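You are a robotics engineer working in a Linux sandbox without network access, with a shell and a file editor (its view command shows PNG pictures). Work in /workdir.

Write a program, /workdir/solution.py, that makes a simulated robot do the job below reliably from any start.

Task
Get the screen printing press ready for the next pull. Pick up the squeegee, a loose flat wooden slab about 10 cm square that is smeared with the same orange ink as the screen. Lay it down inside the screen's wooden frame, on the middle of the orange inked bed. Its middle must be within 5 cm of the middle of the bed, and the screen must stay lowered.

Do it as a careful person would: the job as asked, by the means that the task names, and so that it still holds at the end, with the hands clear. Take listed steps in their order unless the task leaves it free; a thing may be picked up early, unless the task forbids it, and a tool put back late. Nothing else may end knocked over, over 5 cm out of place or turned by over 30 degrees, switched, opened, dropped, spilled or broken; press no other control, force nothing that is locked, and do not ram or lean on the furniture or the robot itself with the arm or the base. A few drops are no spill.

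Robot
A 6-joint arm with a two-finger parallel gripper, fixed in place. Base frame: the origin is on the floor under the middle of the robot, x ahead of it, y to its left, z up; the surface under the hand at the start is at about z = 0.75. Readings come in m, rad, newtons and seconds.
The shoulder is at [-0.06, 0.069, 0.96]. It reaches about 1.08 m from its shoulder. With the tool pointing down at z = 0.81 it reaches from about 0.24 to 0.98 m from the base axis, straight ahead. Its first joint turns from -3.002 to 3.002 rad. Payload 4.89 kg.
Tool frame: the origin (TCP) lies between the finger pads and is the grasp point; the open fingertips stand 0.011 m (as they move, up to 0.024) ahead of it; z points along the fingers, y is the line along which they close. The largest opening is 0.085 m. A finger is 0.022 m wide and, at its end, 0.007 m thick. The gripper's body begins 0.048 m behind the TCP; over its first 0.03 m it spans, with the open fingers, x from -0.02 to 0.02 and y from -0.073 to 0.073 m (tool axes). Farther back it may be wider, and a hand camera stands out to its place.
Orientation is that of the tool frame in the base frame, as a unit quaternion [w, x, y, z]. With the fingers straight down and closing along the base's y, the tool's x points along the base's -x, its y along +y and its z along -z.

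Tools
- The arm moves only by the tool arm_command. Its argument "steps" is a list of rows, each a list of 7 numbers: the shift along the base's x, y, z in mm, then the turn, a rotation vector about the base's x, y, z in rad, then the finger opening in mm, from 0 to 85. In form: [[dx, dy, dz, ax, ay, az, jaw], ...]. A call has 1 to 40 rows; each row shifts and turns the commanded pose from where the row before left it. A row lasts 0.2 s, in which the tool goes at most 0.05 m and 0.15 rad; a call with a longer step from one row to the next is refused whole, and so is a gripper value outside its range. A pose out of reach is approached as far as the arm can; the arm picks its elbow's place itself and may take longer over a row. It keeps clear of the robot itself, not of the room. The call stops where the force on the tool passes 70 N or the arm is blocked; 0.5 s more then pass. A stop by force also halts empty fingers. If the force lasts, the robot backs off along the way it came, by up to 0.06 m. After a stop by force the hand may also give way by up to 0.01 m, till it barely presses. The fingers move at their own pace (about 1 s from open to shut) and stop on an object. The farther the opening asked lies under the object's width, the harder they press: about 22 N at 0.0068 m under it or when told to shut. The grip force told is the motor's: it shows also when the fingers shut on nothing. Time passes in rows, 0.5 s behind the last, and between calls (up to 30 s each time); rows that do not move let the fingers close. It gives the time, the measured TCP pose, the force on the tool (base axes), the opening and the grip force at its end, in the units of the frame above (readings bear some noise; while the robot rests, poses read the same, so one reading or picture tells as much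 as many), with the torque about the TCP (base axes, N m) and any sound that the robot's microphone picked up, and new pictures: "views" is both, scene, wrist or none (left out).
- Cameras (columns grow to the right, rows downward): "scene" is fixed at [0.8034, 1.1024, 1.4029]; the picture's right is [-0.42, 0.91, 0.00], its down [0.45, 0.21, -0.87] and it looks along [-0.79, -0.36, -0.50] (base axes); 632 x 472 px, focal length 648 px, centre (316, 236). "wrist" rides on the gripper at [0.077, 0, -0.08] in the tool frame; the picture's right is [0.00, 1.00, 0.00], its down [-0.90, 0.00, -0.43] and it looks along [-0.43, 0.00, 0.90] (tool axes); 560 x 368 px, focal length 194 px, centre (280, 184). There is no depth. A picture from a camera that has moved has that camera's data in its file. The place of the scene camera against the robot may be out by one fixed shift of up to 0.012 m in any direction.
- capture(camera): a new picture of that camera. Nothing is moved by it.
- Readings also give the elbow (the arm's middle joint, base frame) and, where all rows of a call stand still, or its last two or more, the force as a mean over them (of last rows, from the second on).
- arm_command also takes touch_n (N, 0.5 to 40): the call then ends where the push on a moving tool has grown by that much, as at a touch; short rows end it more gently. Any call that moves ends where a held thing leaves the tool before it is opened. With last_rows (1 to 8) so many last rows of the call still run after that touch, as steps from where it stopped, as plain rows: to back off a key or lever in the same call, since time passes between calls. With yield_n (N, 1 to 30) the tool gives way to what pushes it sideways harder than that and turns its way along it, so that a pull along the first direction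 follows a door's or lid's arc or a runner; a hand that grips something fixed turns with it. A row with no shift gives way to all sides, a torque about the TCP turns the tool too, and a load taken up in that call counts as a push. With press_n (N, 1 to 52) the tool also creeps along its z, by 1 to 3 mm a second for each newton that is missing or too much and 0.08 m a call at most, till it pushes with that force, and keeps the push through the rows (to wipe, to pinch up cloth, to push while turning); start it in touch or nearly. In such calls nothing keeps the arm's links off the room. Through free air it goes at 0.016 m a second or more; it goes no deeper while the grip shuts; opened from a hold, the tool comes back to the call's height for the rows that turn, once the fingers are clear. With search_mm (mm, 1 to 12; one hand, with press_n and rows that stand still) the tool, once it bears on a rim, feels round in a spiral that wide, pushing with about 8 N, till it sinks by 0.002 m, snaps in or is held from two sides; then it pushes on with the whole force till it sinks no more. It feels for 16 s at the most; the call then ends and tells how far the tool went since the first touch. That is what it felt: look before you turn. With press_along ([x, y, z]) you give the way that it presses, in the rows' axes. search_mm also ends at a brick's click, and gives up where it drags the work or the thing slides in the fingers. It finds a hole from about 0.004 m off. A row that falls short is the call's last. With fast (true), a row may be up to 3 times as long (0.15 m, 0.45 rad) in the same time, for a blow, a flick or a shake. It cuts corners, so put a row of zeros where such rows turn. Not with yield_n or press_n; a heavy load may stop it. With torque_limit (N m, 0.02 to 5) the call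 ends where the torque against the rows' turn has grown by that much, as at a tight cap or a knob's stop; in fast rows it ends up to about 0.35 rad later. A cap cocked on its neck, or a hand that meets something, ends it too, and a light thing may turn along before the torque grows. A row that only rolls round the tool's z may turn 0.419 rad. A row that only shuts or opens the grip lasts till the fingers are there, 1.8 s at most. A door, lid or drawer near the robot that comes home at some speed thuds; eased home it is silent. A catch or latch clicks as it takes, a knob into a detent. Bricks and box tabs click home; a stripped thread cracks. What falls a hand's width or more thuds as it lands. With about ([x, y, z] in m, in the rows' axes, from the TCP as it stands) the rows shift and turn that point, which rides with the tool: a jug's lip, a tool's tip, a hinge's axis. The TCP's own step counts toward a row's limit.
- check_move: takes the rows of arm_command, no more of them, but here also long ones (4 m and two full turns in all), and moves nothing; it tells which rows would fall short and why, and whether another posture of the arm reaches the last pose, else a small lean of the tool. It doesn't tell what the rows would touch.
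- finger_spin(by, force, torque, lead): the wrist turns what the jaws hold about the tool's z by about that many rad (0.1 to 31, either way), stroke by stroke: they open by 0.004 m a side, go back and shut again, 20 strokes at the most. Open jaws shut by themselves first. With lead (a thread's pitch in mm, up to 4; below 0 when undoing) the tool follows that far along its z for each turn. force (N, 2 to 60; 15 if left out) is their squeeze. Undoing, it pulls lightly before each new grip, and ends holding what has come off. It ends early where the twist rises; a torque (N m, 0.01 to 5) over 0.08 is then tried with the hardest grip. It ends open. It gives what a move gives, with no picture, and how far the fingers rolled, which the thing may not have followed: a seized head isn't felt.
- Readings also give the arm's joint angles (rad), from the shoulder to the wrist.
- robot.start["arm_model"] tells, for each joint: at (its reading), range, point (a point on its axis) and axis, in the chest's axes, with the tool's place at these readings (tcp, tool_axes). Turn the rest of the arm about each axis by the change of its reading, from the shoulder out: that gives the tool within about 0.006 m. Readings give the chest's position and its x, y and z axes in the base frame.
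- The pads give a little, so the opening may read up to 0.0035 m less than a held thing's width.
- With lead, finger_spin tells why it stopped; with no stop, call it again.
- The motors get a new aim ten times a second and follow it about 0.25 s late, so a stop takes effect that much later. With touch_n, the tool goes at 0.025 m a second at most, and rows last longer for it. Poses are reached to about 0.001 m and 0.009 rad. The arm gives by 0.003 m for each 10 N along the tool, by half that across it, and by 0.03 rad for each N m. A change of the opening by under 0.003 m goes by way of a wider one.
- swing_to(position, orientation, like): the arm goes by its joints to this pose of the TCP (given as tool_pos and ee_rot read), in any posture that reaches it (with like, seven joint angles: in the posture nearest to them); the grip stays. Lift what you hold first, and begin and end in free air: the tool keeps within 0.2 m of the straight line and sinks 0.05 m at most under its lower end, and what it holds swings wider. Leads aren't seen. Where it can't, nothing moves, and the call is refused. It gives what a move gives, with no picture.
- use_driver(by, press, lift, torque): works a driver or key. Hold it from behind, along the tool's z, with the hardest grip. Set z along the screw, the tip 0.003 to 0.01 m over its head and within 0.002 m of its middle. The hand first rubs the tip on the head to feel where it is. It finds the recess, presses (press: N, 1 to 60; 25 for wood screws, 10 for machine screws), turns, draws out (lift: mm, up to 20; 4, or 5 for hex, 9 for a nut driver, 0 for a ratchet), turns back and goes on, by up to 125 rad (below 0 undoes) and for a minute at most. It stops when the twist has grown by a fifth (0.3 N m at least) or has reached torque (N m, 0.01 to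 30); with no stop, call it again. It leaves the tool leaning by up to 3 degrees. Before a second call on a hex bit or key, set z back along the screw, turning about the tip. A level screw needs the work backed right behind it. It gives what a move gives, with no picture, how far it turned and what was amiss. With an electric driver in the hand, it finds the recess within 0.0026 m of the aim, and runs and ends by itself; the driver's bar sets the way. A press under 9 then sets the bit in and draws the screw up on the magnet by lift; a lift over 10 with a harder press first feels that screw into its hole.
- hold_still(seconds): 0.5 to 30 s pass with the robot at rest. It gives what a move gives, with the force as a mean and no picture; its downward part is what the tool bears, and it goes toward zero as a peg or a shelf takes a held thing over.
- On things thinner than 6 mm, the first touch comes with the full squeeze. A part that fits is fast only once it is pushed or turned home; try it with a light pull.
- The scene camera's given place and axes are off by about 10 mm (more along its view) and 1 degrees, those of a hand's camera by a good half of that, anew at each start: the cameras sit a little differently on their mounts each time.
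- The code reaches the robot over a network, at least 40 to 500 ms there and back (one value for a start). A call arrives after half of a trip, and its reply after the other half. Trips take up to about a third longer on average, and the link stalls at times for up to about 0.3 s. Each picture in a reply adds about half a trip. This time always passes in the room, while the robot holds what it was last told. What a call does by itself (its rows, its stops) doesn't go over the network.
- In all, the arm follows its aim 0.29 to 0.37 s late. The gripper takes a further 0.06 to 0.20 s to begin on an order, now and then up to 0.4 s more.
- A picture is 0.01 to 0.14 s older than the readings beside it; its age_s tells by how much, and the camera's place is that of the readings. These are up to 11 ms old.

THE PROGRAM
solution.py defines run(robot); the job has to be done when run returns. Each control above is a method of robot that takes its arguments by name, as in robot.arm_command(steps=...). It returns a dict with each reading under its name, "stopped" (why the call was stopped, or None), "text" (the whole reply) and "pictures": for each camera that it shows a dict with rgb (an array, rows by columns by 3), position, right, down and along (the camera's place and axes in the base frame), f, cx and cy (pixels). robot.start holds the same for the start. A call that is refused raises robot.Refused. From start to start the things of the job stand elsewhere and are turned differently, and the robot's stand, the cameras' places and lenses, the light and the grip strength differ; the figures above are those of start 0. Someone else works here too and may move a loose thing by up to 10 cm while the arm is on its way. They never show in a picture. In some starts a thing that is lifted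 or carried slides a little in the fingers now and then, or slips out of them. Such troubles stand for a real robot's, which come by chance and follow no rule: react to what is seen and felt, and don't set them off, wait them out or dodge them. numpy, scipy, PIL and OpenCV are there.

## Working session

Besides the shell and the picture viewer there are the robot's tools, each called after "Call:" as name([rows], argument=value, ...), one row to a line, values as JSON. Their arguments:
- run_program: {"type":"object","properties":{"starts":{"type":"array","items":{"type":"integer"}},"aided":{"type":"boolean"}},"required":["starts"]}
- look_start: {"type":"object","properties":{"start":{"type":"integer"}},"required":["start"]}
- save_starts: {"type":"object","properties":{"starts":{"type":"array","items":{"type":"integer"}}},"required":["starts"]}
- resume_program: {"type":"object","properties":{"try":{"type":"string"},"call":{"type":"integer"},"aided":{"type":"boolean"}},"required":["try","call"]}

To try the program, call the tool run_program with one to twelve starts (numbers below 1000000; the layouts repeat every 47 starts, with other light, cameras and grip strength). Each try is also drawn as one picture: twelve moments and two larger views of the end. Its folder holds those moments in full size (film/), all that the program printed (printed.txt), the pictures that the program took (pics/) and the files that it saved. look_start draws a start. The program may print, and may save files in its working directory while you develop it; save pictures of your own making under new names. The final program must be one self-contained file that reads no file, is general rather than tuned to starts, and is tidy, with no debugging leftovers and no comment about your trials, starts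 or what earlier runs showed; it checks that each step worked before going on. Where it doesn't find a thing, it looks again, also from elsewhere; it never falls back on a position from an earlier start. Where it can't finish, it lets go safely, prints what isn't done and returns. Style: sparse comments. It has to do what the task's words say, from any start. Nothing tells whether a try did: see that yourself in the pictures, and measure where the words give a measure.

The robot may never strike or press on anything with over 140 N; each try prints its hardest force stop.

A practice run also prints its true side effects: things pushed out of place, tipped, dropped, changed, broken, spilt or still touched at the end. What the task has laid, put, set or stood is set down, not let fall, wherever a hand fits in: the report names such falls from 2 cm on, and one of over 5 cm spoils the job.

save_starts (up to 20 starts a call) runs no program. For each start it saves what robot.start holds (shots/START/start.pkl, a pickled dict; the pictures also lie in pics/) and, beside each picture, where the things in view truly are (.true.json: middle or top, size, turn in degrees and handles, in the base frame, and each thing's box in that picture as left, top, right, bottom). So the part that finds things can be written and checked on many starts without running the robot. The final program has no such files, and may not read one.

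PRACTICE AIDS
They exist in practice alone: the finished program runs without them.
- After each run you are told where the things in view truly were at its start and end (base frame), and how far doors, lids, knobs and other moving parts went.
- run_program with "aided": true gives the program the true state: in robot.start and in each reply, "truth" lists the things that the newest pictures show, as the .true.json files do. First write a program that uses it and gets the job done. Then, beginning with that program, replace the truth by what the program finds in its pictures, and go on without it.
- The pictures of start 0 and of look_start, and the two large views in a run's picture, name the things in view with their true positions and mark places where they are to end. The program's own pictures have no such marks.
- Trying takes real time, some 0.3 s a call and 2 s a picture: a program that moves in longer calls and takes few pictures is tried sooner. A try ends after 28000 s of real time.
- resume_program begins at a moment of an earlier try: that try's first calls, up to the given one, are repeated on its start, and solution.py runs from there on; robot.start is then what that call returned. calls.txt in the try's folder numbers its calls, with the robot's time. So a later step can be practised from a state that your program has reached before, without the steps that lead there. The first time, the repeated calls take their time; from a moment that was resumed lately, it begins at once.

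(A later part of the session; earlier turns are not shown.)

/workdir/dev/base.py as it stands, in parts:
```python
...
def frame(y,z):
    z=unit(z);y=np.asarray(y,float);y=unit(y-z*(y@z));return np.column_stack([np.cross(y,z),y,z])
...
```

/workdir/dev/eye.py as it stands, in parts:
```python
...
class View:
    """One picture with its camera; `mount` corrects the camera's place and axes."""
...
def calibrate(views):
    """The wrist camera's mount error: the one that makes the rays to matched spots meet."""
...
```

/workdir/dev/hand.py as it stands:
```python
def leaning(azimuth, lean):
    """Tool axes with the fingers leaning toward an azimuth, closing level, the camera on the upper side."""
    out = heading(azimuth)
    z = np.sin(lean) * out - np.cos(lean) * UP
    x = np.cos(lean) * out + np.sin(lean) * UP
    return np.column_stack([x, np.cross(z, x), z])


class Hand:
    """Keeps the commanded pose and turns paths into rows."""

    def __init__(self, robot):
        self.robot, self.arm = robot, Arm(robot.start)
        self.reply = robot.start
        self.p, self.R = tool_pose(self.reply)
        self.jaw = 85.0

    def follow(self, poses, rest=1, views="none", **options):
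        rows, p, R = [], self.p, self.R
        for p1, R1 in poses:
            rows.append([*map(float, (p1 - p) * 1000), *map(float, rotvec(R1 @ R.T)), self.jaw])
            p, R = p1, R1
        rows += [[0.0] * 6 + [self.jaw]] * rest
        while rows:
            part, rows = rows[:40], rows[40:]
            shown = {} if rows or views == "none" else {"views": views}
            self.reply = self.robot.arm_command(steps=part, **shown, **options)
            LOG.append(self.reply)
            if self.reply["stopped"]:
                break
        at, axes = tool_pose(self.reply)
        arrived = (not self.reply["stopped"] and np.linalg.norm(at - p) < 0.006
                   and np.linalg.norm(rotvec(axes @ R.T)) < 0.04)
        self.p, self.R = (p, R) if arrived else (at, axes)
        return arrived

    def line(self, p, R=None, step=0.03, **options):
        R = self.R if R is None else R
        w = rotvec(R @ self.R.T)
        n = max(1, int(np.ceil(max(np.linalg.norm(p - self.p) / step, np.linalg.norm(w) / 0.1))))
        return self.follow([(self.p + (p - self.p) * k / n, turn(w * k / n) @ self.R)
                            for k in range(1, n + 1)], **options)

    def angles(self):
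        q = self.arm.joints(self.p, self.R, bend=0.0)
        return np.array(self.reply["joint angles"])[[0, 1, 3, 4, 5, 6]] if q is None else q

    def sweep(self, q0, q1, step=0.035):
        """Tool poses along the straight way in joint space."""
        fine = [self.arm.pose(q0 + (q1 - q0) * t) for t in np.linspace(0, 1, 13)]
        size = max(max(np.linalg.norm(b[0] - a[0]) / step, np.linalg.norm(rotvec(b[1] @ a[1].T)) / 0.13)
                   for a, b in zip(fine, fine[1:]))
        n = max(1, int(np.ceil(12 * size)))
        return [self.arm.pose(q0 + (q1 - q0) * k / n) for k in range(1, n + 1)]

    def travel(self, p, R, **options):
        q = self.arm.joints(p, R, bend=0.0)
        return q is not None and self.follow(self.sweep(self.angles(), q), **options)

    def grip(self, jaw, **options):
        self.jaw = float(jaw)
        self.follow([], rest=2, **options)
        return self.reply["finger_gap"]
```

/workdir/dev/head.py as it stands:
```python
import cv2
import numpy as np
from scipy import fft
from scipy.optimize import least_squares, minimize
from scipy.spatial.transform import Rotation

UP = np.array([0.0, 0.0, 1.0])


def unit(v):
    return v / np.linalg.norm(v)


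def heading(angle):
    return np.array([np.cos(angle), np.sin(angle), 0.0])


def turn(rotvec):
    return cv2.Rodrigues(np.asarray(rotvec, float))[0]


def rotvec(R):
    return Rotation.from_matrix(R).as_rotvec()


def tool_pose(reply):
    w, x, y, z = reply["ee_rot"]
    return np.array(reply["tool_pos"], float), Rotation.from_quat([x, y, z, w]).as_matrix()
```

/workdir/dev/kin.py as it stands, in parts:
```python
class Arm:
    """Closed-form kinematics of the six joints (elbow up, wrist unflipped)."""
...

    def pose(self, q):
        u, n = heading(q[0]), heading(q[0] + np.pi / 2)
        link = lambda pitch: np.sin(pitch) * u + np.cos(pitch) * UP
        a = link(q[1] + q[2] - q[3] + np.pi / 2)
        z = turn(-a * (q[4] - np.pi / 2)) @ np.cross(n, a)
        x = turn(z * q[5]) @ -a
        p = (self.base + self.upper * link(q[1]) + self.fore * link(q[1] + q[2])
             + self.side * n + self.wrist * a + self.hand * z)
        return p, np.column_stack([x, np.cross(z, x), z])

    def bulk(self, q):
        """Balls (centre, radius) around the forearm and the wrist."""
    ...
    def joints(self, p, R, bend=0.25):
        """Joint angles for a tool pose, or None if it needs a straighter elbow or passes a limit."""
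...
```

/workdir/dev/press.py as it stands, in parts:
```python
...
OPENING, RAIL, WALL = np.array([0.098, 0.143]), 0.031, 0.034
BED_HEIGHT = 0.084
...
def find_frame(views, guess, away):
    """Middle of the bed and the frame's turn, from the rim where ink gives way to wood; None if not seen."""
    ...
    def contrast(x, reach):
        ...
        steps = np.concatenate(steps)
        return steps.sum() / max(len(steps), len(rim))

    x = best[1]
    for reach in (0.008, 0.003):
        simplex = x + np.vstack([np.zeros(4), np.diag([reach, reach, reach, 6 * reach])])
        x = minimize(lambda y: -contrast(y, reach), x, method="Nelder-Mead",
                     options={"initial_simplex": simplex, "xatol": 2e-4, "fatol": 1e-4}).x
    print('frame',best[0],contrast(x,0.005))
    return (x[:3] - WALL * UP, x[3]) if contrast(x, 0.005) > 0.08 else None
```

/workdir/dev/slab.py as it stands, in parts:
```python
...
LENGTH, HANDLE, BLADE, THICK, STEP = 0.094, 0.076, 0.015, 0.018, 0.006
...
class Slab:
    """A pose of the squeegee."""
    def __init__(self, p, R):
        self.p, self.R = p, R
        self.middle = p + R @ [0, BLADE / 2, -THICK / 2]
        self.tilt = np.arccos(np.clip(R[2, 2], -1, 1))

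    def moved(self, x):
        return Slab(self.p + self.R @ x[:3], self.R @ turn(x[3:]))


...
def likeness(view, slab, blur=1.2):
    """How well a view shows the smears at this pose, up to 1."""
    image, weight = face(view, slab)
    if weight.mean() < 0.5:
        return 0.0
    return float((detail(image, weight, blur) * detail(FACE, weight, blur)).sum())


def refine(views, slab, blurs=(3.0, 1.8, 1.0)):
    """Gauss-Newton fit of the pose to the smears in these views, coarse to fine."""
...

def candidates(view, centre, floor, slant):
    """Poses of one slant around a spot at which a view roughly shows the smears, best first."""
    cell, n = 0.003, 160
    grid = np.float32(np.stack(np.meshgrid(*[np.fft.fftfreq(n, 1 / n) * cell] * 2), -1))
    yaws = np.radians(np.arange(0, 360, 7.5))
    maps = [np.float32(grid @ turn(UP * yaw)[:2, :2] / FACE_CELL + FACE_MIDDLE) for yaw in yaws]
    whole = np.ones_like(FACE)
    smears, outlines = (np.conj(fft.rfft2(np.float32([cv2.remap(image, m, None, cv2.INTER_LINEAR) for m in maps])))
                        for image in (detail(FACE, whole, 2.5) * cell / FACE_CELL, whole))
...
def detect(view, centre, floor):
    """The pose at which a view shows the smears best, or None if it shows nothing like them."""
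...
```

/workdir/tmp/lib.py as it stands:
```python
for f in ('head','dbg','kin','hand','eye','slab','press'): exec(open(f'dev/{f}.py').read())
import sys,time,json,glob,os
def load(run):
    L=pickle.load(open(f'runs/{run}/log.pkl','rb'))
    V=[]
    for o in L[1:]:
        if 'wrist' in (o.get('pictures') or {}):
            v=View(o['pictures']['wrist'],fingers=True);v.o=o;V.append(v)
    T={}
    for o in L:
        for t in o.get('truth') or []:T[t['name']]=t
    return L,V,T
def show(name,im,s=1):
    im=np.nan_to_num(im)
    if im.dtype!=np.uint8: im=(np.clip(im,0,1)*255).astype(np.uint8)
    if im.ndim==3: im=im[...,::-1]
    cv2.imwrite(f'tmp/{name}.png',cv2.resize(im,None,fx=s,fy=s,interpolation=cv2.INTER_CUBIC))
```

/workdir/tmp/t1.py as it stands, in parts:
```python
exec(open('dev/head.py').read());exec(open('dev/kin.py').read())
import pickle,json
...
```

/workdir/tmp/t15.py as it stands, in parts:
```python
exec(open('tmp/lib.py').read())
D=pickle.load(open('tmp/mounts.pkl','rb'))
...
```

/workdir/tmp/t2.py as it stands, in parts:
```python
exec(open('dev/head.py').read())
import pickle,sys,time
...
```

```bash
cd /workdir; cat > dev/plan.py <<'E'


# Blocks (x from, to, y from, to, top) in the press's axes: table, platen, bed, rails, sleeves.
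GROUND = np.array([[-2, 2, -2, 2, -0.082], [-0.19, 0.18, -0.305, 0.2, -0.006], [-0.129, 0.129, -0.174, 0.174, 0],
                   [-0.129, -0.098, -0.174, 0.174, WALL], [0.098, 0.129, -0.174, 0.174, WALL],
                   [-0.129, 0.129, -0.174, -0.143, WALL], [-0.129, 0.129, 0.143, 0.174, WALL],
                   [-0.14, 0.11, -0.29, -0.24, 0.007]])
# Room left for the tall things behind and beside the press.
KEEP_OUT = np.array([[-2, 2, 0.16, 2, 0.165], [-2, -0.15, 0.04, 2, 0.165], [0.17, 2, 0.03, 2, 0.155],
                     [0.37, 2, -0.18, 2, 0.155], [0.39, 2, -0.6, 2, 0.07], [0.48, 2, -0.35, 2, 0.4]])
CAMERA = np.array([0.077, 0, -0.08])
FINGER_WIDTH = 0.022
CARRY_HEIGHT = WALL + 0.011


def tip_ahead(gap):
    """The fingertips swing forward on their links as they close."""
    return np.sqrt(0.0568 ** 2 - (gap / 2 - 0.0055) ** 2) - 0.032


def hand_balls(gap):
    a, h = tip_ahead(gap), gap / 2
    return np.array([[x * FINGER_WIDTH / 2, y * (h + out), a - back, 0] for x in (-1, 1) for y in (-1, 1)
                     for out, back in ((0, 0), (0.0075, 0), (0.009, 0.01), (0.011, 0.02), (0.014, 0.037))]
                    + [[0, y * 0.054, z, 0.023] for y in (-1, 0, 1) for z in (-0.05, -0.08)]
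                    + [[0, 0, -0.1, 0.042], [0, 0, -0.14, 0.045], [0, 0, -0.19, 0.05], [*CAMERA, 0.025]])


class Press:
    def __init__(self, bed, yaw):
        self.p, self.R = bed, turn(UP * yaw)

    def local(self, points):
        return (points - self.p) @ self.R

    def world(self, *point):
        return self.p + self.R @ point

    def ground(self, points):
        x, y = self.local(points).T[:2, :, None]
        over = (x > GROUND[:, 0]) & (x < GROUND[:, 1]) & (y > GROUND[:, 2]) & (y < GROUND[:, 3])
        return self.p[2] + np.where(over, GROUND[:, 4], -1).max(1)

    def clearance(self, balls):
        blocks = np.vstack([GROUND, KEEP_OUT])
        x, y, z = self.local(balls[:, :3]).T[:, :, None]
        out = np.array([np.maximum(blocks[:, 0] - x, x - blocks[:, 1]),
                        np.maximum(blocks[:, 2] - y, y - blocks[:, 3]), z - blocks[:, 4]])
        distance = np.linalg.norm(np.maximum(out, 0), axis=0) + np.minimum(out.max(0), 0)
        return (distance - balls[:, 3:]).min()


class Grip(NamedTuple):
    """A hold across the handle, one finger on the blade's ledge.

    The tool leans along the blade toward `way`, holds `short` of the middle,
    and may be rolled (back finger deeper) or skewed a little for reach."""
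    way: float
    lean: float
    short: float
    roll: float
    skew: float

    def cost(self):
        return abs(self.lean) + 4 * abs(self.roll) + 5 * abs(self.skew) + 6 * self.short + 0.2 * (self.lean < 0)

    def pose(self, slab):
        R = leaning(self.way, self.lean)
        tip = (heading(self.way) * (0.008 * np.clip(self.lean / 0.35, -1, 1) - self.short)
               + UP * (FINGER_WIDTH / 2 * abs(np.sin(self.lean)) - STEP))
        ledge = np.array([0, HANDLE / 2 - 0.008 * max(self.roll, 0), -STEP])
        rolled, skewed = turn([self.roll, 0, 0]), slab.R @ turn(UP * self.skew)
        p = ledge + rolled @ (tip - tip_ahead(HANDLE) * R[:, 2] - ledge)
        return slab.p + skewed @ p, skewed @ rolled @ R


GRIPS = sorted((Grip(way, np.radians(lean), short, np.radians(roll), np.radians(skew))
                for way in (0, np.pi) for lean in range(-10, 46, 5) for short in (0, 0.01, 0.02)
                for roll in (0, 3, 6) for skew in (0, -4, 4)), key=Grip.cost)


def level(middle, yaw):
    R = turn(UP * yaw)
    return Slab(middle - R @ [0, BLADE / 2, -THICK / 2], R)


def between(a, b, step=0.012):
    """Poses of the squeegee from a to b."""
    w = rotvec(b.R @ a.R.T)
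    n = int(max(np.linalg.norm(b.p - a.p) / step, np.linalg.norm(w) / 0.1)) + 1
    return [Slab(a.p + (b.p - a.p) * k / n, turn(w * k / n) @ a.R) for k in range(1, n + 1)]


def riding(tool, slab):
    """The tool's pose as a function of the squeegee's, while the two move as one."""
    p, R = slab.R.T @ (tool[0] - slab.p), slab.R.T @ tool[1]
    return lambda s: (s.p + s.R @ p, s.R @ R)


class Planner:
    def __init__(self, arm, press):
        self.arm, self.press = arm, press

    def away(self, point):
        return np.arctan2(*(point - self.arm.base)[1::-1])

    def clear(self, poses, gap=0.085, margin=0.002, bend=0.28):
        """Whether the arm can follow these poses without a touch and without a joint going round."""
        hand, last = hand_balls(gap), None
        for p, R in poses:
            q = self.arm.joints(p, R, bend)
            if q is None or (last is not None and abs(q - last).max() > 1):
                return False
            balls = np.column_stack([p + hand[:, :3] @ R.T, hand[:, 3]])
            if self.press.clearance(np.vstack([balls, self.arm.bulk(q)])) < margin:
                return False
            last = q
        return True

    def graspable(self, slab, grip):
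        p, R = grip.pose(slab)
        return self.clear([(p, R), (p + HOVER * slab.R[:, 2], R)])

    def lift(self, slab):
        """The squeegee's way up to where it hangs level, just higher than the frame."""
        x, y, z = self.press.local(slab.middle)
        aside = self.press.R @ [np.clip(x * 10, -1, 1) * 0.012 * (z < -0.02), 0, 0]
        free = Slab(slab.p + UP * 0.011 + aside, slab.R)
        height = max(free.middle[2], self.press.p[2] + CARRY_HEIGHT + THICK / 2)
        return between(slab, free, 0.006) + between(free, level(np.array([*free.middle[:2], height]), slab.yaw))

    def carry(self, slab, tool, short):
        """The way from hanging level at `slab` to hanging over the bed, `short` of its middle; or None."""
        goal = self.press.world(0, -short, CARRY_HEIGHT + THICK / 2)
        options = []
        for swing in np.radians(np.arange(-200, 201, 8)):
            laid = level(goal - UP * CARRY_HEIGHT, slab.yaw + swing)
            q = self.arm.joints(*tool(laid), 0.33)
            if q is not None and abs(q[5]) < 2.95 and self.clear([tool(laid)], margin=0.005):
                options.append((0.15 * abs(swing) - min(q[2], 0.7), swing))
        for _, swing in sorted(options):
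            n = int(max(np.linalg.norm(goal - slab.middle) / 0.015, abs(swing) / 0.07)) + 1
            t = np.arange(1, n + 1) / n
            for moves, turns in ((t, t), (t ** 2, 1 - (1 - t) ** 2)):
                way = [level(slab.middle + (goal - slab.middle) * m, slab.yaw + swing * k) for m, k in zip(moves, turns)]
                if self.clear(map(tool, [slab] + way), HANDLE, bend=0.22):
                    return way
        return None

    def transfer(self, slab):
        """The best grip and how far short of the middle it can lay the squeegee; or None."""
        lift = self.lift(slab)
        goals = [(5 * short, short) for short in (0, 0.01, 0.02)]
        if np.linalg.norm(self.press.local(slab.middle) - [0, -0.03, THICK / 2]) > 0.06 or slab.tilt > 0.1:
            goals += [(3, 0.05), (4, 0.075)]
        options = sorted((grip.cost() + 4 * cost, i, short) for i, grip in enumerate(GRIPS) for cost, short in goals)
        tools = {}
        for _, i, short in options:
            if i not in tools:
                tool = riding(GRIPS[i].pose(slab), slab)
                usable = self.graspable(slab, GRIPS[i]) and self.clear(map(tool, [slab] + lift), HANDLE, bend=0.22)
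                tools[i] = tool if usable else None
            if tools[i] and self.carry(lift[-1], tools[i], short):
                return GRIPS[i], short
        return None
E
python3 - <<'E'
import os;os.chdir('/workdir')
s=open('dev/head.py').read().replace('import cv2','from typing import NamedTuple\n\nimport cv2');open('dev/head.py','w').write(s)
s=open('dev/slab.py').read().replace("        self.tilt = np.arccos(np.clip(R[2, 2], -1, 1))\n","        self.tilt = np.arccos(np.clip(R[2, 2], -1, 1))\n        self.yaw = np.arctan2(R[1, 0], R[0, 0])\n");open('dev/slab.py','w').write(s)
s=open('dev/plan.py').read().replace("CARRY_HEIGHT = WALL + 0.011\n","CARRY_HEIGHT = WALL + 0.011\nHOVER = 0.045\n");open('dev/plan.py','w').write(s)
s=open('tmp/lib.py').read().replace("'press')","'press','plan')");open('tmp/lib.py','w').write(s)
E
cat > tmp/t16.py <<'E'
exec(open('tmp/lib.py').read())
N={3:[.14,.02,.99],6:[.06,-.36,.93],27:[.32,-.26,.91],17:[.14,.02,.99],24:[.14,.02,.99],29:[.14,.02,.99],12:[0,.36,.93],16:[0,.36,.93],23:[0,.31,.95],11:[0,0,1]}
def case(n):
    T={}
    for f in glob.glob(f'shots/{n}/pics/*.true.json'):
        j=json.load(open(f));j=j if isinstance(j,list) else j.get('things',j)
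        for t in j:T[t['name']]=t
    b=T['inked screen bed'];t=T['squeegee']
    nn=unit(np.array(N.get(n,[0,0,1.])));R=turn(np.cross(UP,nn))@turn(UP*np.radians(t['yaw']))
    s=Slab(np.array(t['centre'])-R@[0,BLADE/2,-THICK/2],R)
    return Planner(Arm(pickle.load(open(f'shots/{n}/start.pkl','rb'))),Press(np.array(b['top']),np.radians(b['yaw']))),s
if __name__=='__main__':
  for n in map(int,sys.argv[1:]):
    P,s=case(n);t0=time.time();r=P.transfer(s)
    print(n,P.press.local(s.middle),'%.0f'%np.degrees(s.yaw),r and (np.degrees([r[0].way,r[0].lean,r[0].roll,r[0].skew]).round(),r[0].short,r[1]),'%.1fs'%(time.time()-t0),flush=True)
E
export OMP_NUM_THREADS=1 OPENBLAS_NUM_THREADS=1; (python3 tmp/t16.py $(seq 0 14) > tmp/o1.txt &  python3 tmp/t16.py $(seq 15 29) > tmp/o2.txt; wait); cat tmp/o1.txt tmp/o2.txt
```

```text
0 [ 0.12  -0.168  0.043] 124 (array([ 0., 45.,  0.,  0.]), 0, 0) 2.1s
1 [ 0.122 -0.144  0.043] -171 (array([180.,  30.,   0.,   0.]), 0, 0) 1.4s
2 [ 0.129 -0.114  0.043] -135 (array([180.,  30.,   0.,   0.]), 0.01, 0) 0.6s
3 [ 0.123 -0.246  0.013] 146 (array([ 0., 25.,  0.,  0.]), 0.01, 0) 2.3s
4 [ 0.039 -0.077  0.009] -21 None 0.6s
5 [ 0.06  -0.148  0.043] -13 (array([180.,  30.,   0.,   0.]), 0, 0) 2.5s
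6 [ 0.128 -0.229  0.023] 163 (array([ 0., 25.,  0.,  0.]), 0.01, 0) 2.4s
7 [ 0.113 -0.16   0.043] 31 (array([ 0., 30.,  0.,  0.]), 0, 0) 2.2s
8 [-0.012 -0.081  0.009] -65 (array([180.,  40.,   0.,   0.]), 0.01, 0) 0.9s
9 [ 0.036 -0.156  0.043] -159 (array([180.,  45.,   0.,   0.]), 0.02, 0.01) 5.1s
10 [ 0.098 -0.174  0.043] 43 (array([ 0., 30.,  0.,  0.]), 0, 0) 2.0s
11 [ 0.25  -0.189 -0.063] 164 (array([180.,  30.,   0.,   0.]), 0.01, 0) 3.9s
12 [ 0.022 -0.09   0.026] 122 (array([ 0., 40.,  0.,  0.]), 0, 0) 0.2s
13 [ 0.088 -0.161  0.043] 84 (array([ 0., 30.,  0.,  0.]), 0, 0) 1.7s
14 [ 0.23  -0.183 -0.062] 174 (array([180.,  25.,   0.,   0.]), 0, 0.02) 4.3s
15 [ 0.121 -0.142  0.043] 23 (array([ 0., 45.,  0.,  0.]), 0.02, 0) 2.3s
16 [-0.013 -0.085  0.023] -21 None 0.5s
17 [ 0.13  -0.235  0.012] 170 (array([ 0., 25.,  0.,  0.]), 0.01, 0) 1.3s
18 [ 0.103 -0.11   0.043] -176 None 0.4s
19 [ 0.031 -0.082  0.009] -67 (array([180.,  45.,   0.,   0.]), 0, 0) 0.8s
20 [ 0.041 -0.097  0.009] -179 None 0.5s
21 [ 0.04  -0.153  0.043] 25 (array([ 0., 10.,  0.,  0.]), 0.01, 0) 0.4s
22 [ 0.11  -0.127  0.043] -77 (array([180.,  25.,   0.,   0.]), 0.01, 0) 1.1s
23 [ 0.02  -0.09   0.026] 37 (array([ 0., 45.,  6.,  4.]), 0.02, 0) 0.7s
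24 [ 0.139 -0.237  0.01 ] -170 (array([ 0., 25.,  0.,  0.]), 0.01, 0) 2.3s
25 [ 0.009 -0.063  0.009] -39 (array([180.,  25.,   0.,   0.]), 0.01, 0) 0.2s
26 [ 0.109 -0.101  0.043] -32 (array([180.,  25.,   0.,   0.]), 0.01, 0) 0.3s
27 [ 0.143 -0.217  0.022] 52 (array([ 0., 30.,  0.,  0.]), 0, 0) 2.0s
28 [ 0.009 -0.078  0.009] 56 (array([ 0., 40.,  3.,  0.]), 0.01, 0.01) 3.3s
29 [ 0.133 -0.244  0.011] -136 (array([180.,  30.,   0.,   0.]), 0.01, 0) 4.0s
```

```bash
cd /workdir; cat >> dev/plan.py <<'E'

    def rests(self, slab, margin):
        """Whether the squeegee would lie free and steady at this level pose."""
        x, y = np.meshgrid(np.linspace(-1, 1, 19) * (LENGTH / 2 + margin),
                           np.linspace(-HANDLE / 2 - margin, HANDLE / 2 + BLADE + margin, 19))
        points = slab.p + np.column_stack([x.ravel(), y.ravel(), np.full(x.size, -THICK)]) @ slab.R.T
        sunk = self.press.ground(points) - points[:, 2]
        borne = (sunk > -0.01) & (abs(x) <= LENGTH / 2).ravel() & (abs(y) <= HANDLE / 2).ravel()
        if sunk.max() > 0.01 or borne.sum() < 3:
            return False
        hull = cv2.convexHull(np.float32(points[borne, :2] * 1000))
        return cv2.pointPolygonTest(hull, tuple(slab.middle[:2] * 1000), True) > 6

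    def shift(self, slab):
        """Opening and tool poses that slide the squeegee under the fingertips to where it can be gripped; or None."""
        underside = slab.middle[2] - THICK / 2 - np.hypot(*(slab.R[2, :2] * [LENGTH, HANDLE])) / 2
        flat = level(np.array([*slab.middle[:2], underside + THICK / 2]), slab.yaw)
        on_rail = underside > self.press.p[2] + WALL / 2
        moves = sorted((far / 0.04 + abs(twist) * (4 if on_rail else 1), far, way, twist)
                       for far in (0.02, 0.035, 0.05) for way in np.arange(12) * np.pi / 6
                       for twist in np.radians([0, 15, -15, 30, -30, 45, -45]))
        plain = [g for g in GRIPS if g.roll == g.skew == 0 and g.short == 0.01 and g.lean < 0.75]
        for _, far, way, twist in moves:
            goal, halfway = (level(flat.middle + heading(way) * far * t, flat.yaw + twist * t) for t in (1, 0.5))
            if not (self.rests(goal, 0.006) and (self.rests(halfway, 0) or not on_rail)
                    and any(self.graspable(goal, grip) for grip in plain)):
                continue
            for lean, azimuth in product((0.35, 0.5, 0.65, 0.15, 0.8), np.radians([0, -20, 20, -40, 40, 70, -70, 110, -110])):
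                R = leaning(self.away(slab.p) + azimuth - twist / 2, lean)
                R = turn(np.cross(slab.R[:, 2], R[:, 1]) * (R[:, 1] @ slab.R[:, 2])) @ R
                gap = 0.07 if abs(R[:, 1] @ slab.R[:, 0]) > 0.6 else 0.05
                p = slab.p - tip_ahead(gap) * R[:, 2] + FINGER_WIDTH / 2 * R[:, 0]
                tool = riding((p, R), flat)
                poses = [(p, R)] + [tool(s) for s in between(flat, goal, 0.0025, 0.035)]
                if self.clear([(p + HOVER * UP, R)] + poses, gap):
                    return gap, poses
        return None
E
python3 - <<'E'
import os;os.chdir('/workdir')
s=open('dev/plan.py').read().replace("def between(a, b, step=0.012):","def between(a, b, step=0.012, angle=0.1):").replace("np.linalg.norm(w) / 0.1)) + 1","np.linalg.norm(w) / angle)) + 1");open('dev/plan.py','w').write(s)
s=open('dev/head.py').read().replace('from typing','from itertools import product\nfrom typing');open('dev/head.py','w').write(s)
s=open('dev/press.py').read().replace("    print('frame',best[0],contrast(x,0.005))\n","");open('dev/press.py','w').write(s)
s=open('dev/hand.py').read()
s=s.replace("            LOG.append(self.reply)\n","            LOG.append(self.reply)  #dbg\n")
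s=s.replace('''        at, axes = tool_pose(self.reply)
        arrived = (not self.reply["stopped"] and np.linalg.norm(at - p) < 0.006
                   and np.linalg.norm(rotvec(axes @ R.T)) < 0.04)
        self.p, self.R = (p, R) if arrived else (at, axes)
        return arrived
''','''        self.p, self.R = tool_pose(self.reply)
        if self.reply["stopped"]: note('stop', self.reply["stopped"][:70], self.p - p, self.reply['force'])  #dbg
        return (not self.reply["stopped"] and np.linalg.norm(self.p - p) < 0.006
                and np.linalg.norm(rotvec(self.R @ R.T)) < 0.04)
''')
s=s.replace('def follow(self, poses, rest=1, views="none", **options):','def follow(self, poses, rest=2, **options):')
s=s.replace('''            shown = {} if rows or views == "none" else {"views": views}
''','').replace('**shown, ','')
s=s.replace('''    def travel(self, p, R, **options):
        q = self.arm.joints(p, R, bend=0.0)
        return q is not None and self.follow(self.sweep(self.angles(), q), **options)

''','')
s=s.replace("self.follow([], rest=2, **options)","self.follow([], rest=3)").replace("def grip(self, jaw, **options):","def grip(self, gap):").replace("self.jaw = float(jaw)","self.jaw = 1000 * gap")
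s=s.replace('"""Keeps the commanded pose and turns paths into rows."""','"""Keeps the tool\'s pose and turns paths into rows."""')
open('dev/hand.py','w').write(s)
E
cat > dev/dbg.py <<'E'
import pickle,time
LOG=[]
np.set_printoptions(precision=4,suppress=True,linewidth=200)
def savelog(robot): pickle.dump([robot.start]+LOG,open('log.pkl','wb'))
def truth(name='squeegee'):
    for o in LOG[::-1]:
        for t in o.get('truth') or []:
            if t['name']==name: return t
def note(*a):
    with open('notes.txt','a') as f: print('%3d %5.1f'%(len(LOG),LOG[-1]['time'] if LOG else 0),*a,file=f)
def err(s):
    t=truth()
    if s is None: return 'None'
    r='at %s yaw %.0f tilt %.1f'%(s.middle.round(3),np.degrees(s.yaw),np.degrees(s.tilt))
    if t: r+=' err %s %.0f (tilt %s)'%(((s.middle-t['centre'])*1000).round(1),(np.degrees(s.yaw)-t['yaw']+180)%360-180,t['tilt'])
    return r
E
cat > dev/job.py <<'E'


TABLE = 0.75
OPEN, SQUEEZE = 0.085, HANDLE - 0.01
# Azimuth and lean in degrees; so varied that the pictures also give the camera's mount.
SURVEY = [(-25, 38), (-65, 30), (-120, 8), (120, 8), (60, 30), (15, 30)]
# Spots around the bed, in the press's axes, from above which the squeegee is looked for.
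SEARCH = [(0.1, -0.19), (0, -0.02), (0.28, -0.17), (-0.12, -0.22), (0.2, -0.38), (-0.05, -0.42), (-0.3, -0.12)]


def ink_patch(picture):
    """Roughly where the largest orange patch in a picture lies; None if there is none."""
    mask = cv2.inRange(cv2.cvtColor(picture["rgb"], cv2.COLOR_RGB2HSV), (7, 200, 110), (23, 255, 255))
    mask = cv2.morphologyEx(cv2.morphologyEx(mask, cv2.MORPH_OPEN, np.ones((3, 3))), cv2.MORPH_CLOSE, np.ones((9, 9)))
    count, labels, stats, _ = cv2.connectedComponentsWithStats(mask)
    if count < 2 or stats[1:, cv2.CC_STAT_AREA].max() < 200:
        return None
    view = View(picture)
    rays = view.rays(np.argwhere(labels == 1 + stats[1:, cv2.CC_STAT_AREA].argmax())[:, ::-1])
    return np.median(view.p + rays * (TABLE + BED_HEIGHT - view.p[2]) / rays[:, 2:], 0)


class Job:
    def __init__(self, robot):
        self.robot, self.hand = robot, Hand(robot)
        self.arm = self.hand.arm
        self.mount = np.zeros(6)
        self.press = self.planner = None

    def capture(self, camera):
        LOG.append(self.robot.capture(camera=camera)); return LOG[-1]["pictures"][camera]  #dbg
        return self.robot.capture(camera=camera)["pictures"][camera]

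    def view(self):
        return View(self.capture("wrist"), self.mount, fingers=True)

    def go(self, p, R):
        """Travel by the joints, with the shoulder raised as far as the way needs."""
        q0, q1 = self.hand.angles(), self.arm.joints(p, R, 0.0)
        if self.planner is None:
            swung = np.array([q1[0], *q0[1:]])
            return self.hand.follow(self.hand.sweep(q0, swung) + self.hand.sweep(swung, q1))
        for rise in (0, 0.05, 0.1, 0.17, 0.25, 0.35):
            up = np.array([0, -rise, 0, 0, 0, 0])
            over = self.hand.sweep(q0 + up, q1 + up)
            if self.planner.passes(over):
                return self.hand.follow(self.hand.sweep(q0, q0 + up) + over + self.hand.sweep(q1 + up, q1))
        note('no way')  #dbg
        return False

    def rise(self):
        """Lift the open fingers off whatever they were at."""
        top = self.hand.p + 0.035 * UP
        for _ in range(3):
            if self.hand.line(top, step=0.012):
                break

    def look(self, target, height, azimuth=None, lean=25, aside=0.0):
        """A wrist picture of a spot from above, or from as near there as the arm gets; None if from nowhere."""
        away = self.arm.away(target)
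        if azimuth is None:
            azimuth = 10 if self.hand.angles()[5] < 0 else -30
        R = leaning(away + np.radians(azimuth), np.radians(lean))
        sight = R @ [-0.17, 0, 1]
        wanted = target + sight * height / sight[2] - R @ CAMERA + aside * R[:, 1]
        for back, up in sorted(product(np.arange(0, 0.26, 0.01), np.arange(0, 0.16, 0.02)), key=sum):
            p = wanted - back * heading(away) + up * UP
            if self.arm.joints(p, R, 0.3) is not None and (self.planner is None or self.planner.passes([(p, R)])):
                return self.view() if self.go(p, R) else None
        return None

    def overviews(self):
        """Pictures in which to look for the ink: the scene camera's, then the hand's all round."""
        yield self.robot.start["pictures"]["scene"]
        yield self.capture("scene")
        ahead = self.arm.away(self.hand.p)
        for azimuth in ahead + np.array([0, 0.7, -0.7, 1.4, -1.4]):
            pose = self.arm.base + 0.6 * heading(azimuth) + 0.2 * UP, leaning(azimuth + 0.2, 1.0)
            if self.arm.joints(*pose) is not None and self.go(*pose):
                yield self.capture("wrist")

    def find_press(self):
        for picture in self.overviews():
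            guess = ink_patch(picture)
            if guess is None:
                continue
            away = self.arm.away(guess)
            views = [self.look(guess - 0.1 * heading(away), 0.29, azimuth, lean) for azimuth, lean in SURVEY]
            views = [v for v in views if v]
            if len(views) < 4:
                continue
            self.mount = calibrate(views)
            frame = find_frame(views, guess, away)
            note('frame', frame, (truth('inked screen bed') or {}).get('top'), 'mount', self.mount, len(views))  #dbg
            if frame:
                self.press = Press(*frame)
                self.planner = Planner(self.arm, self.press)
                return True
        return False

    def measure(self, slab):
        """The squeegee's pose and two close views that agree on it; None if it isn't there."""
        earlier = []
        for aside in (-0.06, 0.06, -0.1, 0.1, 0):
            view = self.look(slab.p, max(0.2, self.press.p[2] + 0.22 - slab.p[2]), aside=aside)
            if view is None:
                continue
            slab = refine([view], slab)
            if likeness(view, slab) < 0.88:
                slab = detect(view, slab.p, self.press.p[2] - BED_HEIGHT)
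            note('close', err(slab), slab and '%.2f' % likeness(view, slab))  #dbg
            if slab is None:
                return None
            for other in earlier[::-1]:
                fit = refine([other, view], slab)
                if agrees(view, fit) and agrees(other, fit):
                    return fit, [other, view]
            earlier.append(view)
        return None

    def locate(self, last):
        """Look for the squeegee where it last was, then all around the press."""
        spots = [self.press.world(x, y, 0) for x, y in SEARCH]
        for spot in ([] if last is None else [last]) + spots + spots:
            view = self.look(spot, self.press.p[2] + 0.28 - spot[2])
            slab = view and detect(view, spot, self.press.p[2] - BED_HEIGHT)
            note('search', self.press.local(spot).round(2), err(slab), slab and '%.2f' % likeness(view, slab))  #dbg
            found = slab and self.measure(slab)
            if found:
                return found
        return None, []

    def hover(self, slab, views, p, R):
        """Go above the squeegee and look once more; its pose, or None if it has been moved."""
        if not self.go(p, R):
            return None
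        view = self.view()
        slab = refine(views + [view], slab)
        note('hover', err(slab), ['%.2f' % likeness(v, slab) for v in views + [view]], agrees(view, slab))  #dbg
        return slab if agrees(view, slab) else None

    def holding(self):
        return HANDLE - 0.007 < self.hand.reply["finger_gap"] < HANDLE + 0.005

    def pick(self, slab, views, grip):
        """Close the fingers on the handle; the squeegee's pose, or None if they hold nothing."""
        p, R = grip.pose(slab)
        slab = self.hover(slab, views, p + HOVER * slab.R[:, 2], R)
        if slab is None:
            return None
        p, R = grip.pose(slab)
        if self.hand.line(p + 0.01 * slab.R[:, 2], R, step=0.005, touch_n=4):
            self.hand.line(p, R, step=0.002, touch_n=4)
        note('down', slab.R.T @ (self.hand.p - p) * 1000, rotvec(self.hand.R @ R.T), self.hand.reply['force'])  #dbg
        if np.linalg.norm(self.hand.p - p) < 0.0025:
            self.hand.grip(SQUEEZE)
            note('grip', self.hand.reply['finger_gap'], self.hand.reply['grasp_force'], self.hand.reply['force'])  #dbg
            if self.holding():
                return slab
        self.let_go()
        return None

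    def let_go(self):
        if self.hand.jaw < 1000 * OPEN:
            self.hand.grip(OPEN)
        self.rise()

    def bear(self, poses):
        """Follow a way with the squeegee in hand; False if it was lost or met something."""
        for _ in range(3):
            if self.hand.follow(poses) or not self.holding() or np.linalg.norm(self.hand.reply["force"]) > 12:
                break
            nearest = np.argmin([np.linalg.norm(p - self.hand.p) + 0.1 * np.linalg.norm(rotvec(R @ self.hand.R.T))
                                 for p, R in poses])
            poses = poses[nearest:]
        return self.holding() and np.linalg.norm(poses[-1][0] - self.hand.p) < 0.006

    def in_hand(self, slab, tool):
        """The held squeegee's pose as the camera sees it, or else as it was gripped."""
        p, R = tool(slab)
        change = self.hand.R @ R.T
        slab = Slab(self.hand.p + change @ (slab.p - p), change @ slab.R)
        view = self.view()
        seen = refine([view], slab)
        note('in hand', err(seen), '%.2f' % likeness(view, seen), 'slid', (slab.R.T @ (seen.p - slab.p) * 1000).round(1), np.degrees(rotvec(slab.R.T @ seen.R)).round(1), self.hand.reply['finger_gap'])  #dbg
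        slab = seen if likeness(view, seen) > 0.8 else slab
        return slab, riding((self.hand.p, self.hand.R), slab)

    def set_down(self, slab, tool):
        """Lower the squeegee level until what is under it bears it; True if that was where expected."""
        ground = self.press.ground(slab.middle[None])[0]
        p, R = tool(level(np.array([*slab.middle[:2], ground + THICK / 2]), slab.yaw))
        if self.hand.line(p + 0.006 * UP, R, step=0.005, touch_n=5):
            self.hand.line(p - 0.004 * UP, R, step=0.0015, touch_n=4)
        note('set down', (self.hand.p - p) * 1000, self.hand.reply['force'], self.hand.reply['finger_gap'])  #dbg
        return self.holding() and self.hand.p[2] - p[2] < 0.008

    def transfer(self, slab, grip, short):
        """Carry the gripped squeegee to the bed and lay it down; True if it stayed in the fingers till then."""
        tool = riding((self.hand.p, self.hand.R), slab)
        way = self.planner.lift(slab)
        for goal in (short, short):
            if not self.bear([tool(s) for s in way]):
                break
            slab, tool = self.in_hand(way[-1], tool)
        return False
E
echo
```

```text
(no output)
```

```bash
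cd /workdir; python3 - <<'E'
s=open('dev/job.py').read()
i=s.index('    def in_hand')
s=s[:i]+'''    def in_hand(self, slab, tool):
        """The held squeegee's pose as the camera sees it, or else as it was gripped."""
        p, R = tool(slab)
        change = self.hand.R @ R.T
        slab = Slab(self.hand.p + change @ (slab.p - p), change @ slab.R)
        view = self.view()
        seen = refine([view], slab)
        note('in hand', err(seen), '%.2f' % likeness(view, seen), 'slid', (slab.R.T @ (seen.p - slab.p) * 1000).round(1), np.degrees(rotvec(slab.R.T @ seen.R)).round(1), self.hand.reply['finger_gap'])  #dbg
        return seen if likeness(view, seen) > 0.8 else slab

    def set_down(self, slab):
        """Lower the squeegee, level, until the bed bears it; True if it did."""
        tool = riding((self.hand.p, self.hand.R), slab)
        x, y, _ = self.press.local(slab.middle)
        for back in np.arange(0, 0.04, 0.004):
            p, R = tool(level(self.press.world(x, y - back, THICK / 2), slab.yaw))
            if self.planner.clear([(p, R)], HANDLE, bend=0.2):
                break
        else:
            return False
        if self.hand.line(p + 0.007 * UP, R, step=0.005, touch_n=5):
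            self.hand.line(p - 0.004 * UP, R, step=0.0015, touch_n=4)
        note('set down', back, (self.hand.p - p) * 1000, self.hand.reply['force'], self.hand.reply['finger_gap'])  #dbg
        return self.holding() and self.hand.p[2] - p[2] < 0.006

    def transfer(self, slab, way):
        """Carry the gripped squeegee over the bed and lay it down; True if it stayed in the fingers till then."""
        tool = riding((self.hand.p, self.hand.R), slab)
        lift = self.planner.lift(slab)
        laid = False
        if self.bear([tool(s) for s in lift]):
            droop = max(0, lift[-1].bottom - self.in_hand(lift[-1], tool).bottom - 0.004) * UP
            if self.bear([(p + droop, R) for p, R in map(tool, lift[-1:] + way)]):
                laid = self.set_down(self.in_hand(way[-1], tool))
        if not laid and self.holding() and self.hand.reply["force"][2] < 3:
            self.hand.line(self.hand.p - 0.15 * UP, step=0.003, touch_n=4)
        self.let_go()
        return laid

    def slide(self, slab, views, gap, poses):
        """Press two fingertips on the squeegee and slide it along these tool poses."""
        p, R = poses[0]
        if self.hover(slab, views, p + HOVER * UP, R) is None:
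            return
        self.hand.grip(gap)
        if self.hand.line(p + 0.008 * UP, R, step=0.005, touch_n=4):
            self.hand.line(p - 0.006 * UP, R, step=0.002, touch_n=3)
        note('slide', (self.hand.p - p) * 1000, self.hand.reply['force'])  #dbg
        if self.hand.reply["stopped"] and abs(self.hand.p[2] - p[2]) < 0.005:
            push = {"press_n": 12, "press_along": [0, 0, -1]}
            self.hand.follow([], rest=5, **push)
            self.hand.follow([(np.array([*p[:2], self.hand.p[2]]), R) for p, R in poses[1:]], **push)
        self.rise()
        self.hand.grip(OPEN)

    def lies_ready(self, slab):
        x, y, z = self.press.local(slab.middle)
        return np.hypot(x, y) < 0.035 and abs(z - THICK / 2) < 0.006 and slab.tilt < 0.1

    def do(self):
        """None once the squeegee is seen lying on the middle of the bed; else what went wrong."""
        if not self.find_press():
            return "the screen's frame wasn't found"
        last, laid = None, False
        for _ in range(14):
            slab, views = self.locate(last)
            note('located', err(slab))  #dbg
            if slab is None:
                return "the squeegee wasn't found"
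            last = slab.p
            if laid and self.lies_ready(slab):
                return None
            laid = False
            plan = self.planner.transfer(slab)
            note('plan', plan and (np.degrees([plan[0].way, plan[0].lean, plan[0].roll, plan[0].skew]).round(), plan[0].short, self.press.local(plan[1][-1].middle)))  #dbg
            if plan:
                grip, way = plan
                slab = self.pick(slab, views, grip)
                if slab:
                    laid = self.transfer(slab, way)
                    last = np.array([*self.hand.p[:2], self.press.p[2] + THICK])
                continue
            shift = self.planner.shift(slab)
            note('shift', shift and (shift[0], shift[1][-1][0] - shift[1][0][0], np.degrees(rotvec(shift[1][-1][1] @ shift[1][0][1].T))))  #dbg
            if shift is None:
                return "the squeegee lies where the fingers can't get at it"
            self.slide(slab, views, *shift)
        return "the squeegee couldn't be laid on the middle of the bed"


def run(robot):
    job = Job(robot)
    try:
        trouble = job.do()
    except robot.Refused as refusal:
        trouble = f"a move was refused ({refusal})"
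    finally:  #dbg
        savelog(robot)  #dbg
    print(f"Not done: {trouble}." if trouble else "The squeegee lies on the middle of the bed.")
'''
s=s.replace("self.arm.away(target)","self.arm.away(target)")
open('dev/job.py','w').write(s)

s=open('dev/plan.py').read()
s=s.replace('''    def away(self, point):
        return np.arctan2(*(point - self.arm.base)[1::-1])

''','')
s=s.replace("self.away(slab.p)","self.arm.away(slab.p)")
s=s.replace('''    def graspable(''','''    def passes(self, poses):
        """Whether the open hand is also high enough to miss the squeegee, wherever that lies."""
        hand = hand_balls(0.085)
        lowest = min((p[2] + hand[:, :3] @ R[2] - hand[:, 3]).min() for p, R in poses)
        return lowest > self.press.p[2] + 0.08 and self.clear(poses, margin=0.005, bend=0.1)

    def graspable(''')
s=s.replace('''        """The best grip and how far short of the middle it can lay the squeegee; or None."""''','''        """The best grip and the way to the bed, to its middle or else to where a better grip is had; or None."""''')
s=s.replace('''            if tools[i] and self.carry(lift[-1], tools[i], short):
                return GRIPS[i], short
''','''            way = tools[i] and self.carry(lift[-1], tools[i], short)
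            if way:
                return GRIPS[i], way
''')
s=s.replace('''        underside = slab.middle[2] - THICK / 2 - np.hypot(*(slab.R[2, :2] * [LENGTH, HANDLE])) / 2
        flat = level(np.array([*slab.middle[:2], underside + THICK / 2]), slab.yaw)
        on_rail = underside > self.press.p[2] + WALL / 2
''','''        flat = level(np.array([*slab.middle[:2], slab.bottom + THICK / 2]), slab.yaw)
        on_rail = slab.bottom > self.press.p[2] + WALL / 2
''')
open('dev/plan.py','w').write(s)

s=open('dev/kin.py').read()
s=s.replace('''    def pose(self, q):''','''    def away(self, point):
        """The azimuth of a point as seen from the first joint."""
        return np.arctan2(point[1] - self.base[1], point[0] - self.base[0])

    def pose(self, q):''')
open('dev/kin.py','w').write(s)

s=open('dev/slab.py').read()
s=s.replace("        self.tilt =","        self.bottom = p[2] - THICK * R[2, 2] - abs(R[2, :2]) @ [LENGTH / 2, HANDLE / 2]\n        self.tilt =")
s=s.replace('''def candidates(''','''def agrees(view, slab):
    """Whether a view shows the squeegee at this pose, and not clearly better at one close by."""
    return likeness(view, slab) > max(0.7, likeness(view, refine([view], slab)) - 0.06)


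def candidates(''')
open('dev/slab.py','w').write(s)
E
cat > mk.sh <<'E'
#!/bin/bash
# mk.sh [final]
cd /workdir/dev
if [ "$1" = final ]; then cat head.py kin.py hand.py eye.py slab.py press.py plan.py job.py | grep -v '#dbg' > ../solution.py
else cat head.py dbg.py kin.py hand.py eye.py slab.py press.py plan.py job.py > ../solution.py; fi
python3 -m py_compile ../solution.py
E
chmod +x mk.sh; ./mk.sh
cat > tmp/t17.py <<'E'
exec(open('tmp/t16.py').read().split("if __name__")[0])
for n in map(int,sys.argv[1:]):
    P,s=case(n);t0=time.time();r=P.shift(s)
    print(n,P.press.local(s.middle),'%.0f'%np.degrees(s.yaw),r and (r[0],r[1][-1][0]-r[1][0][0],np.degrees(rotvec(r[1][-1][1]@r[1][0][1].T)),r[1][0][1][:,2],len(r[1])),'%.1fs'%(time.time()-t0),flush=True)
E
python3 tmp/t17.py 4 16 18 20
```

```text
4 [ 0.039 -0.077  0.009] -21 (0.07, array([-0.0196,  0.0124,  0.    ]), array([ -0.,  -0., -30.]), array([-0.2035,  0.4341, -0.8776]), 16) 0.1s
16 [-0.013 -0.085  0.023] -21 (0.07, array([-0.0102,  0.0176,  0.    ]), array([ -0.,   0., -15.]), array([-0.278 ,  0.4042, -0.8714]), 10) 0.1s
18 [ 0.103 -0.11   0.043] -176 (0.07, array([-0.025 , -0.0433,  0.    ]), array([ 0., -0., -0.]), array([ 0.0916,  0.4706, -0.8776]), 22) 0.1s
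20 [ 0.041 -0.097  0.009] -179 (0.07, array([-0.0206,  0.0298,  0.    ]), array([ 0., -0., 15.]), array([-0.0288,  0.3417, -0.9394]), 16) 0.1s
```

Call:
run_program(starts=[7,0], aided=true)

```text
start 7: the program crashed; ended at 28 s after 12 calls; force stops 0; side effects: none; picture: runs/009_start7/film.png
truly, at the start (base frame, m): squeegee middle [0.256, 0.846, 0.877], turned 31.0 degrees; inked screen bed top [0.143, 1.006, 0.834], turned 0.0 degrees; plastic sleeve middle [0.124, 0.748, 0.84]; plastic sleeve middle [0.124, 0.749, 0.84]; sleeve block middle [0.125, 0.75, 0.837], turned 2.0 degrees; sleeve block middle [0.124, 0.749, 0.832], turned 2.0 degrees
truly, at the end (base frame, m): squeegee middle [0.256, 0.846, 0.877], turned 31.0 degrees; inked screen bed top [0.143, 1.006, 0.834], turned 0.0 degrees; plastic sleeve middle [0.124, 0.749, 0.84]; plastic sleeve middle [0.124, 0.748, 0.84]; plastic sleeve middle [0.097, 0.803, 0.83]; sleeve block middle [0.125, 0.75, 0.837], turned 2.0 degrees; sleeve block middle [0.124, 0.749, 0.832], turned 2.0 degrees; printing screen middle [0.145, 1.01, 0.85], turned to -0.0 degrees (shut 0.0, open 68.0); sleeve block middle [0.168, 0.818, 0.753], turned 90.0 degrees; sleeve block middle [0.122, 0.817, 0.753], turned 91.0 degrees; sleeve block middle [0.076, 0.818, 0.753], turned 88.0 degrees; plastic sleeve middle [0.363, 0.838, 0.759]; plastic sleeve middle [0.369, 0.845, 0.759]; sleeve block middle [0.363, 0.82, 0.751], turned -95.0 degrees; sleeve block middle [0.37, 0.856, 0.754], turned -96.0 degrees; sleeve block middle [0.375, 0.847, 0.757], turned -97.0 degrees
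truly, parts that move: printing screen turns from 0 (shut) to 68 (open) degrees: -0 at the start, -0 to -0 on the way, -0 at the end
Traceback (most recent call last):
  File "solution.py", line 938, in run
    trouble = job.do()
  File "solution.py", line 906, in do
    if not self.find_press():
           ~~~~~~~~~~~~~~~^^
  File "solution.py", line 761, in find_press
    note('frame', frame, (truth('inked screen bed') or {}).get('top'), 'mount', self.mount, len(views))  #dbg
    ~~~~^^^^^^^^^^^^^^^^^^^^^^^^^^^^^^^^^^^^^^^^^^^^^^^^^^^^^^^^^^^^^^^^^^^^^^^^^^^^^^^^^^^^^^^^^^^^^^^
  File "solution.py", line 43, in note
    with open('notes.txt','a') as f: print('%3d %5.1f'%(len(LOG),LOG[-1]['time'] if LOG else 0),*a,file=f)
                                                                 ~~~~~~~^^^^^^^^
KeyError: 'time'

start 0: the program crashed; ended at 34 s after 12 calls; force stops 0; side effects: none; picture: runs/009_start0/film.png
truly, at the start (base frame, m): squeegee middle [0.213, 0.888, 0.877], turned 124.0 degrees; inked screen bed top [0.093, 1.056, 0.834], turned 0.0 degrees
truly, at the end (base frame, m): squeegee middle [0.213, 0.888, 0.877], turned 124.0 degrees; inked screen bed top [0.093, 1.056, 0.834], turned 0.0 degrees; plastic sleeve middle [0.074, 0.798, 0.84]; plastic sleeve middle [0.074, 0.799, 0.84]; sleeve block middle [0.075, 0.8, 0.837], turned 2.0 degrees; sleeve block middle [0.074, 0.799, 0.832], turned 2.0 degrees; plastic sleeve middle [0.047, 0.853, 0.83]; sleeve block middle [0.118, 0.868, 0.753], turned 90.0 degrees; sleeve block middle [0.072, 0.867, 0.753], turned 91.0 degrees; sleeve block middle [0.026, 0.868, 0.753], turned 88.0 degrees; printing screen middle [0.095, 1.06, 0.85], turned to -0.0 degrees (shut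 0.0, open 68.0); plastic sleeve middle [0.313, 0.888, 0.759]; plastic sleeve middle [0.319, 0.895, 0.759]; sleeve block middle [0.325, 0.897, 0.757], turned -97.0 degrees; sleeve block middle [0.32, 0.906, 0.754], turned -96.0 degrees; plastic sleeve middle [-0.213, 0.907, 0.761]
truly, parts that move: printing screen turns from 0 (shut) to 68 (open) degrees: -0 at the start, -0 to -0 on the way, -0 at the end
Traceback (most recent call last):
  File "solution.py", line 938, in run
    trouble = job.do()
  File "solution.py", line 906, in do
    if not self.find_press():
           ~~~~~~~~~~~~~~~^^
  File "solution.py", line 761, in find_press
    note('frame', frame, (truth('inked screen bed') or {}).get('top'), 'mount', self.mount, len(views))  #dbg
    ~~~~^^^^^^^^^^^^^^^^^^^^^^^^^^^^^^^^^^^^^^^^^^^^^^^^^^^^^^^^^^^^^^^^^^^^^^^^^^^^^^^^^^^^^^^^^^^^^^^
  File "solution.py", line 43, in note
    with open('notes.txt','a') as f: print('%3d %5.1f'%(len(LOG),LOG[-1]['time'] if LOG else 0),*a,file=f)
                                                                 ~~~~~~~^^^^^^^^
KeyError: 'time'
```

```bash
cd /workdir; sed -i "s/LOG\[-1\]\['time'\] if LOG else 0/([0]+[o['time'] for o in LOG if 'time' in o])[-1]/" dev/dbg.py; ./mk.sh; grep -n "time'" solution.py | head -3
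```

```text
43:    with open('notes.txt','a') as f: print('%3d %5.1f'%(len(LOG),([0]+[o['time'] for o in LOG if 'time' in o])[-1]),*a,file=f)
```

Call:
run_program(starts=[7,0], aided=true)

```text
start 7: the program ran to its end; ended at 126 s after 43 calls; force stops 0; side effects: none; picture: runs/010_start7/film.png
truly, at the start (base frame, m): squeegee middle [0.256, 0.846, 0.877], turned 31.0 degrees; inked screen bed top [0.143, 1.006, 0.834], turned 0.0 degrees; plastic sleeve middle [0.124, 0.748, 0.84]; plastic sleeve middle [0.124, 0.749, 0.84]; sleeve block middle [0.125, 0.75, 0.837], turned 2.0 degrees; sleeve block middle [0.124, 0.749, 0.832], turned 2.0 degrees
truly, at the end (base frame, m): squeegee middle [0.142, 1.005, 0.843], turned 63.0 degrees; inked screen bed top [0.143, 1.006, 0.834], turned 0.0 degrees; printing screen middle [0.145, 1.01, 0.85], turned to -0.0 degrees (shut 0.0, open 68.0); plastic sleeve middle [0.097, 0.803, 0.83]; plastic sleeve middle [0.124, 0.749, 0.84]; sleeve block middle [0.125, 0.75, 0.837], turned 2.0 degrees; plastic sleeve middle [0.124, 0.748, 0.84]; sleeve block middle [0.124, 0.749, 0.832], turned 2.0 degrees; sleeve block middle [0.168, 0.818, 0.753], turned 90.0 degrees; sleeve block middle [0.122, 0.817, 0.753], turned 91.0 degrees; knotted cover bag middle [0.378, 1.098, 0.897]; plastic sleeve middle [0.363, 0.838, 0.759]; plastic sleeve middle [0.369, 0.845, 0.759]; sleeve block middle [0.37, 0.856, 0.754], turned -96.0 degrees; ink cup middle [0.373, 1.094, 0.854], turned 0.0 degrees; sleeve block middle [0.375, 0.847, 0.757], turned -97.0 degrees
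truly, parts that move: printing screen turns from 0 (shut) to 68 (open) degrees: -0 at the start, -0 to -0 on the way, -0 at the end
The squeegee lies on the middle of the bed.

start 0: the program ran to its end; ended at 154 s after 44 calls; force stops 0; side effects: none; picture: runs/010_start0/film.png
truly, at the start (base frame, m): squeegee middle [0.213, 0.888, 0.877], turned 124.0 degrees; inked screen bed top [0.093, 1.056, 0.834], turned 0.0 degrees
truly, at the end (base frame, m): squeegee middle [0.094, 1.055, 0.843], turned 93.0 degrees; inked screen bed top [0.093, 1.056, 0.834], turned 0.0 degrees; printing screen middle [0.095, 1.06, 0.85], turned to -0.0 degrees (shut 0.0, open 68.0); plastic sleeve middle [0.047, 0.853, 0.83]; plastic sleeve middle [0.074, 0.799, 0.84]; plastic sleeve middle [0.074, 0.798, 0.84]; sleeve block middle [0.075, 0.8, 0.837], turned 2.0 degrees; sleeve block middle [0.074, 0.799, 0.832], turned 2.0 degrees; sleeve block middle [0.118, 0.868, 0.753], turned 90.0 degrees; sleeve block middle [0.072, 0.867, 0.753], turned 91.0 degrees; sleeve block middle [0.026, 0.868, 0.753], turned 88.0 degrees; plastic sleeve middle [0.313, 0.888, 0.759]; plastic sleeve middle [0.319, 0.895, 0.759]; sleeve block middle [0.32, 0.906, 0.754], turned -96.0 degrees; sleeve block middle [0.325, 0.897, 0.757], turned -97.0 degrees; sleeve block middle [0.313, 0.87, 0.751], turned -95.0 degrees
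truly, parts that move: printing screen turns from 0 (shut) to 68 (open) degrees: -0 at the start, -0 to -0 on the way, -0 at the end
The squeegee lies on the middle of the bed.
```

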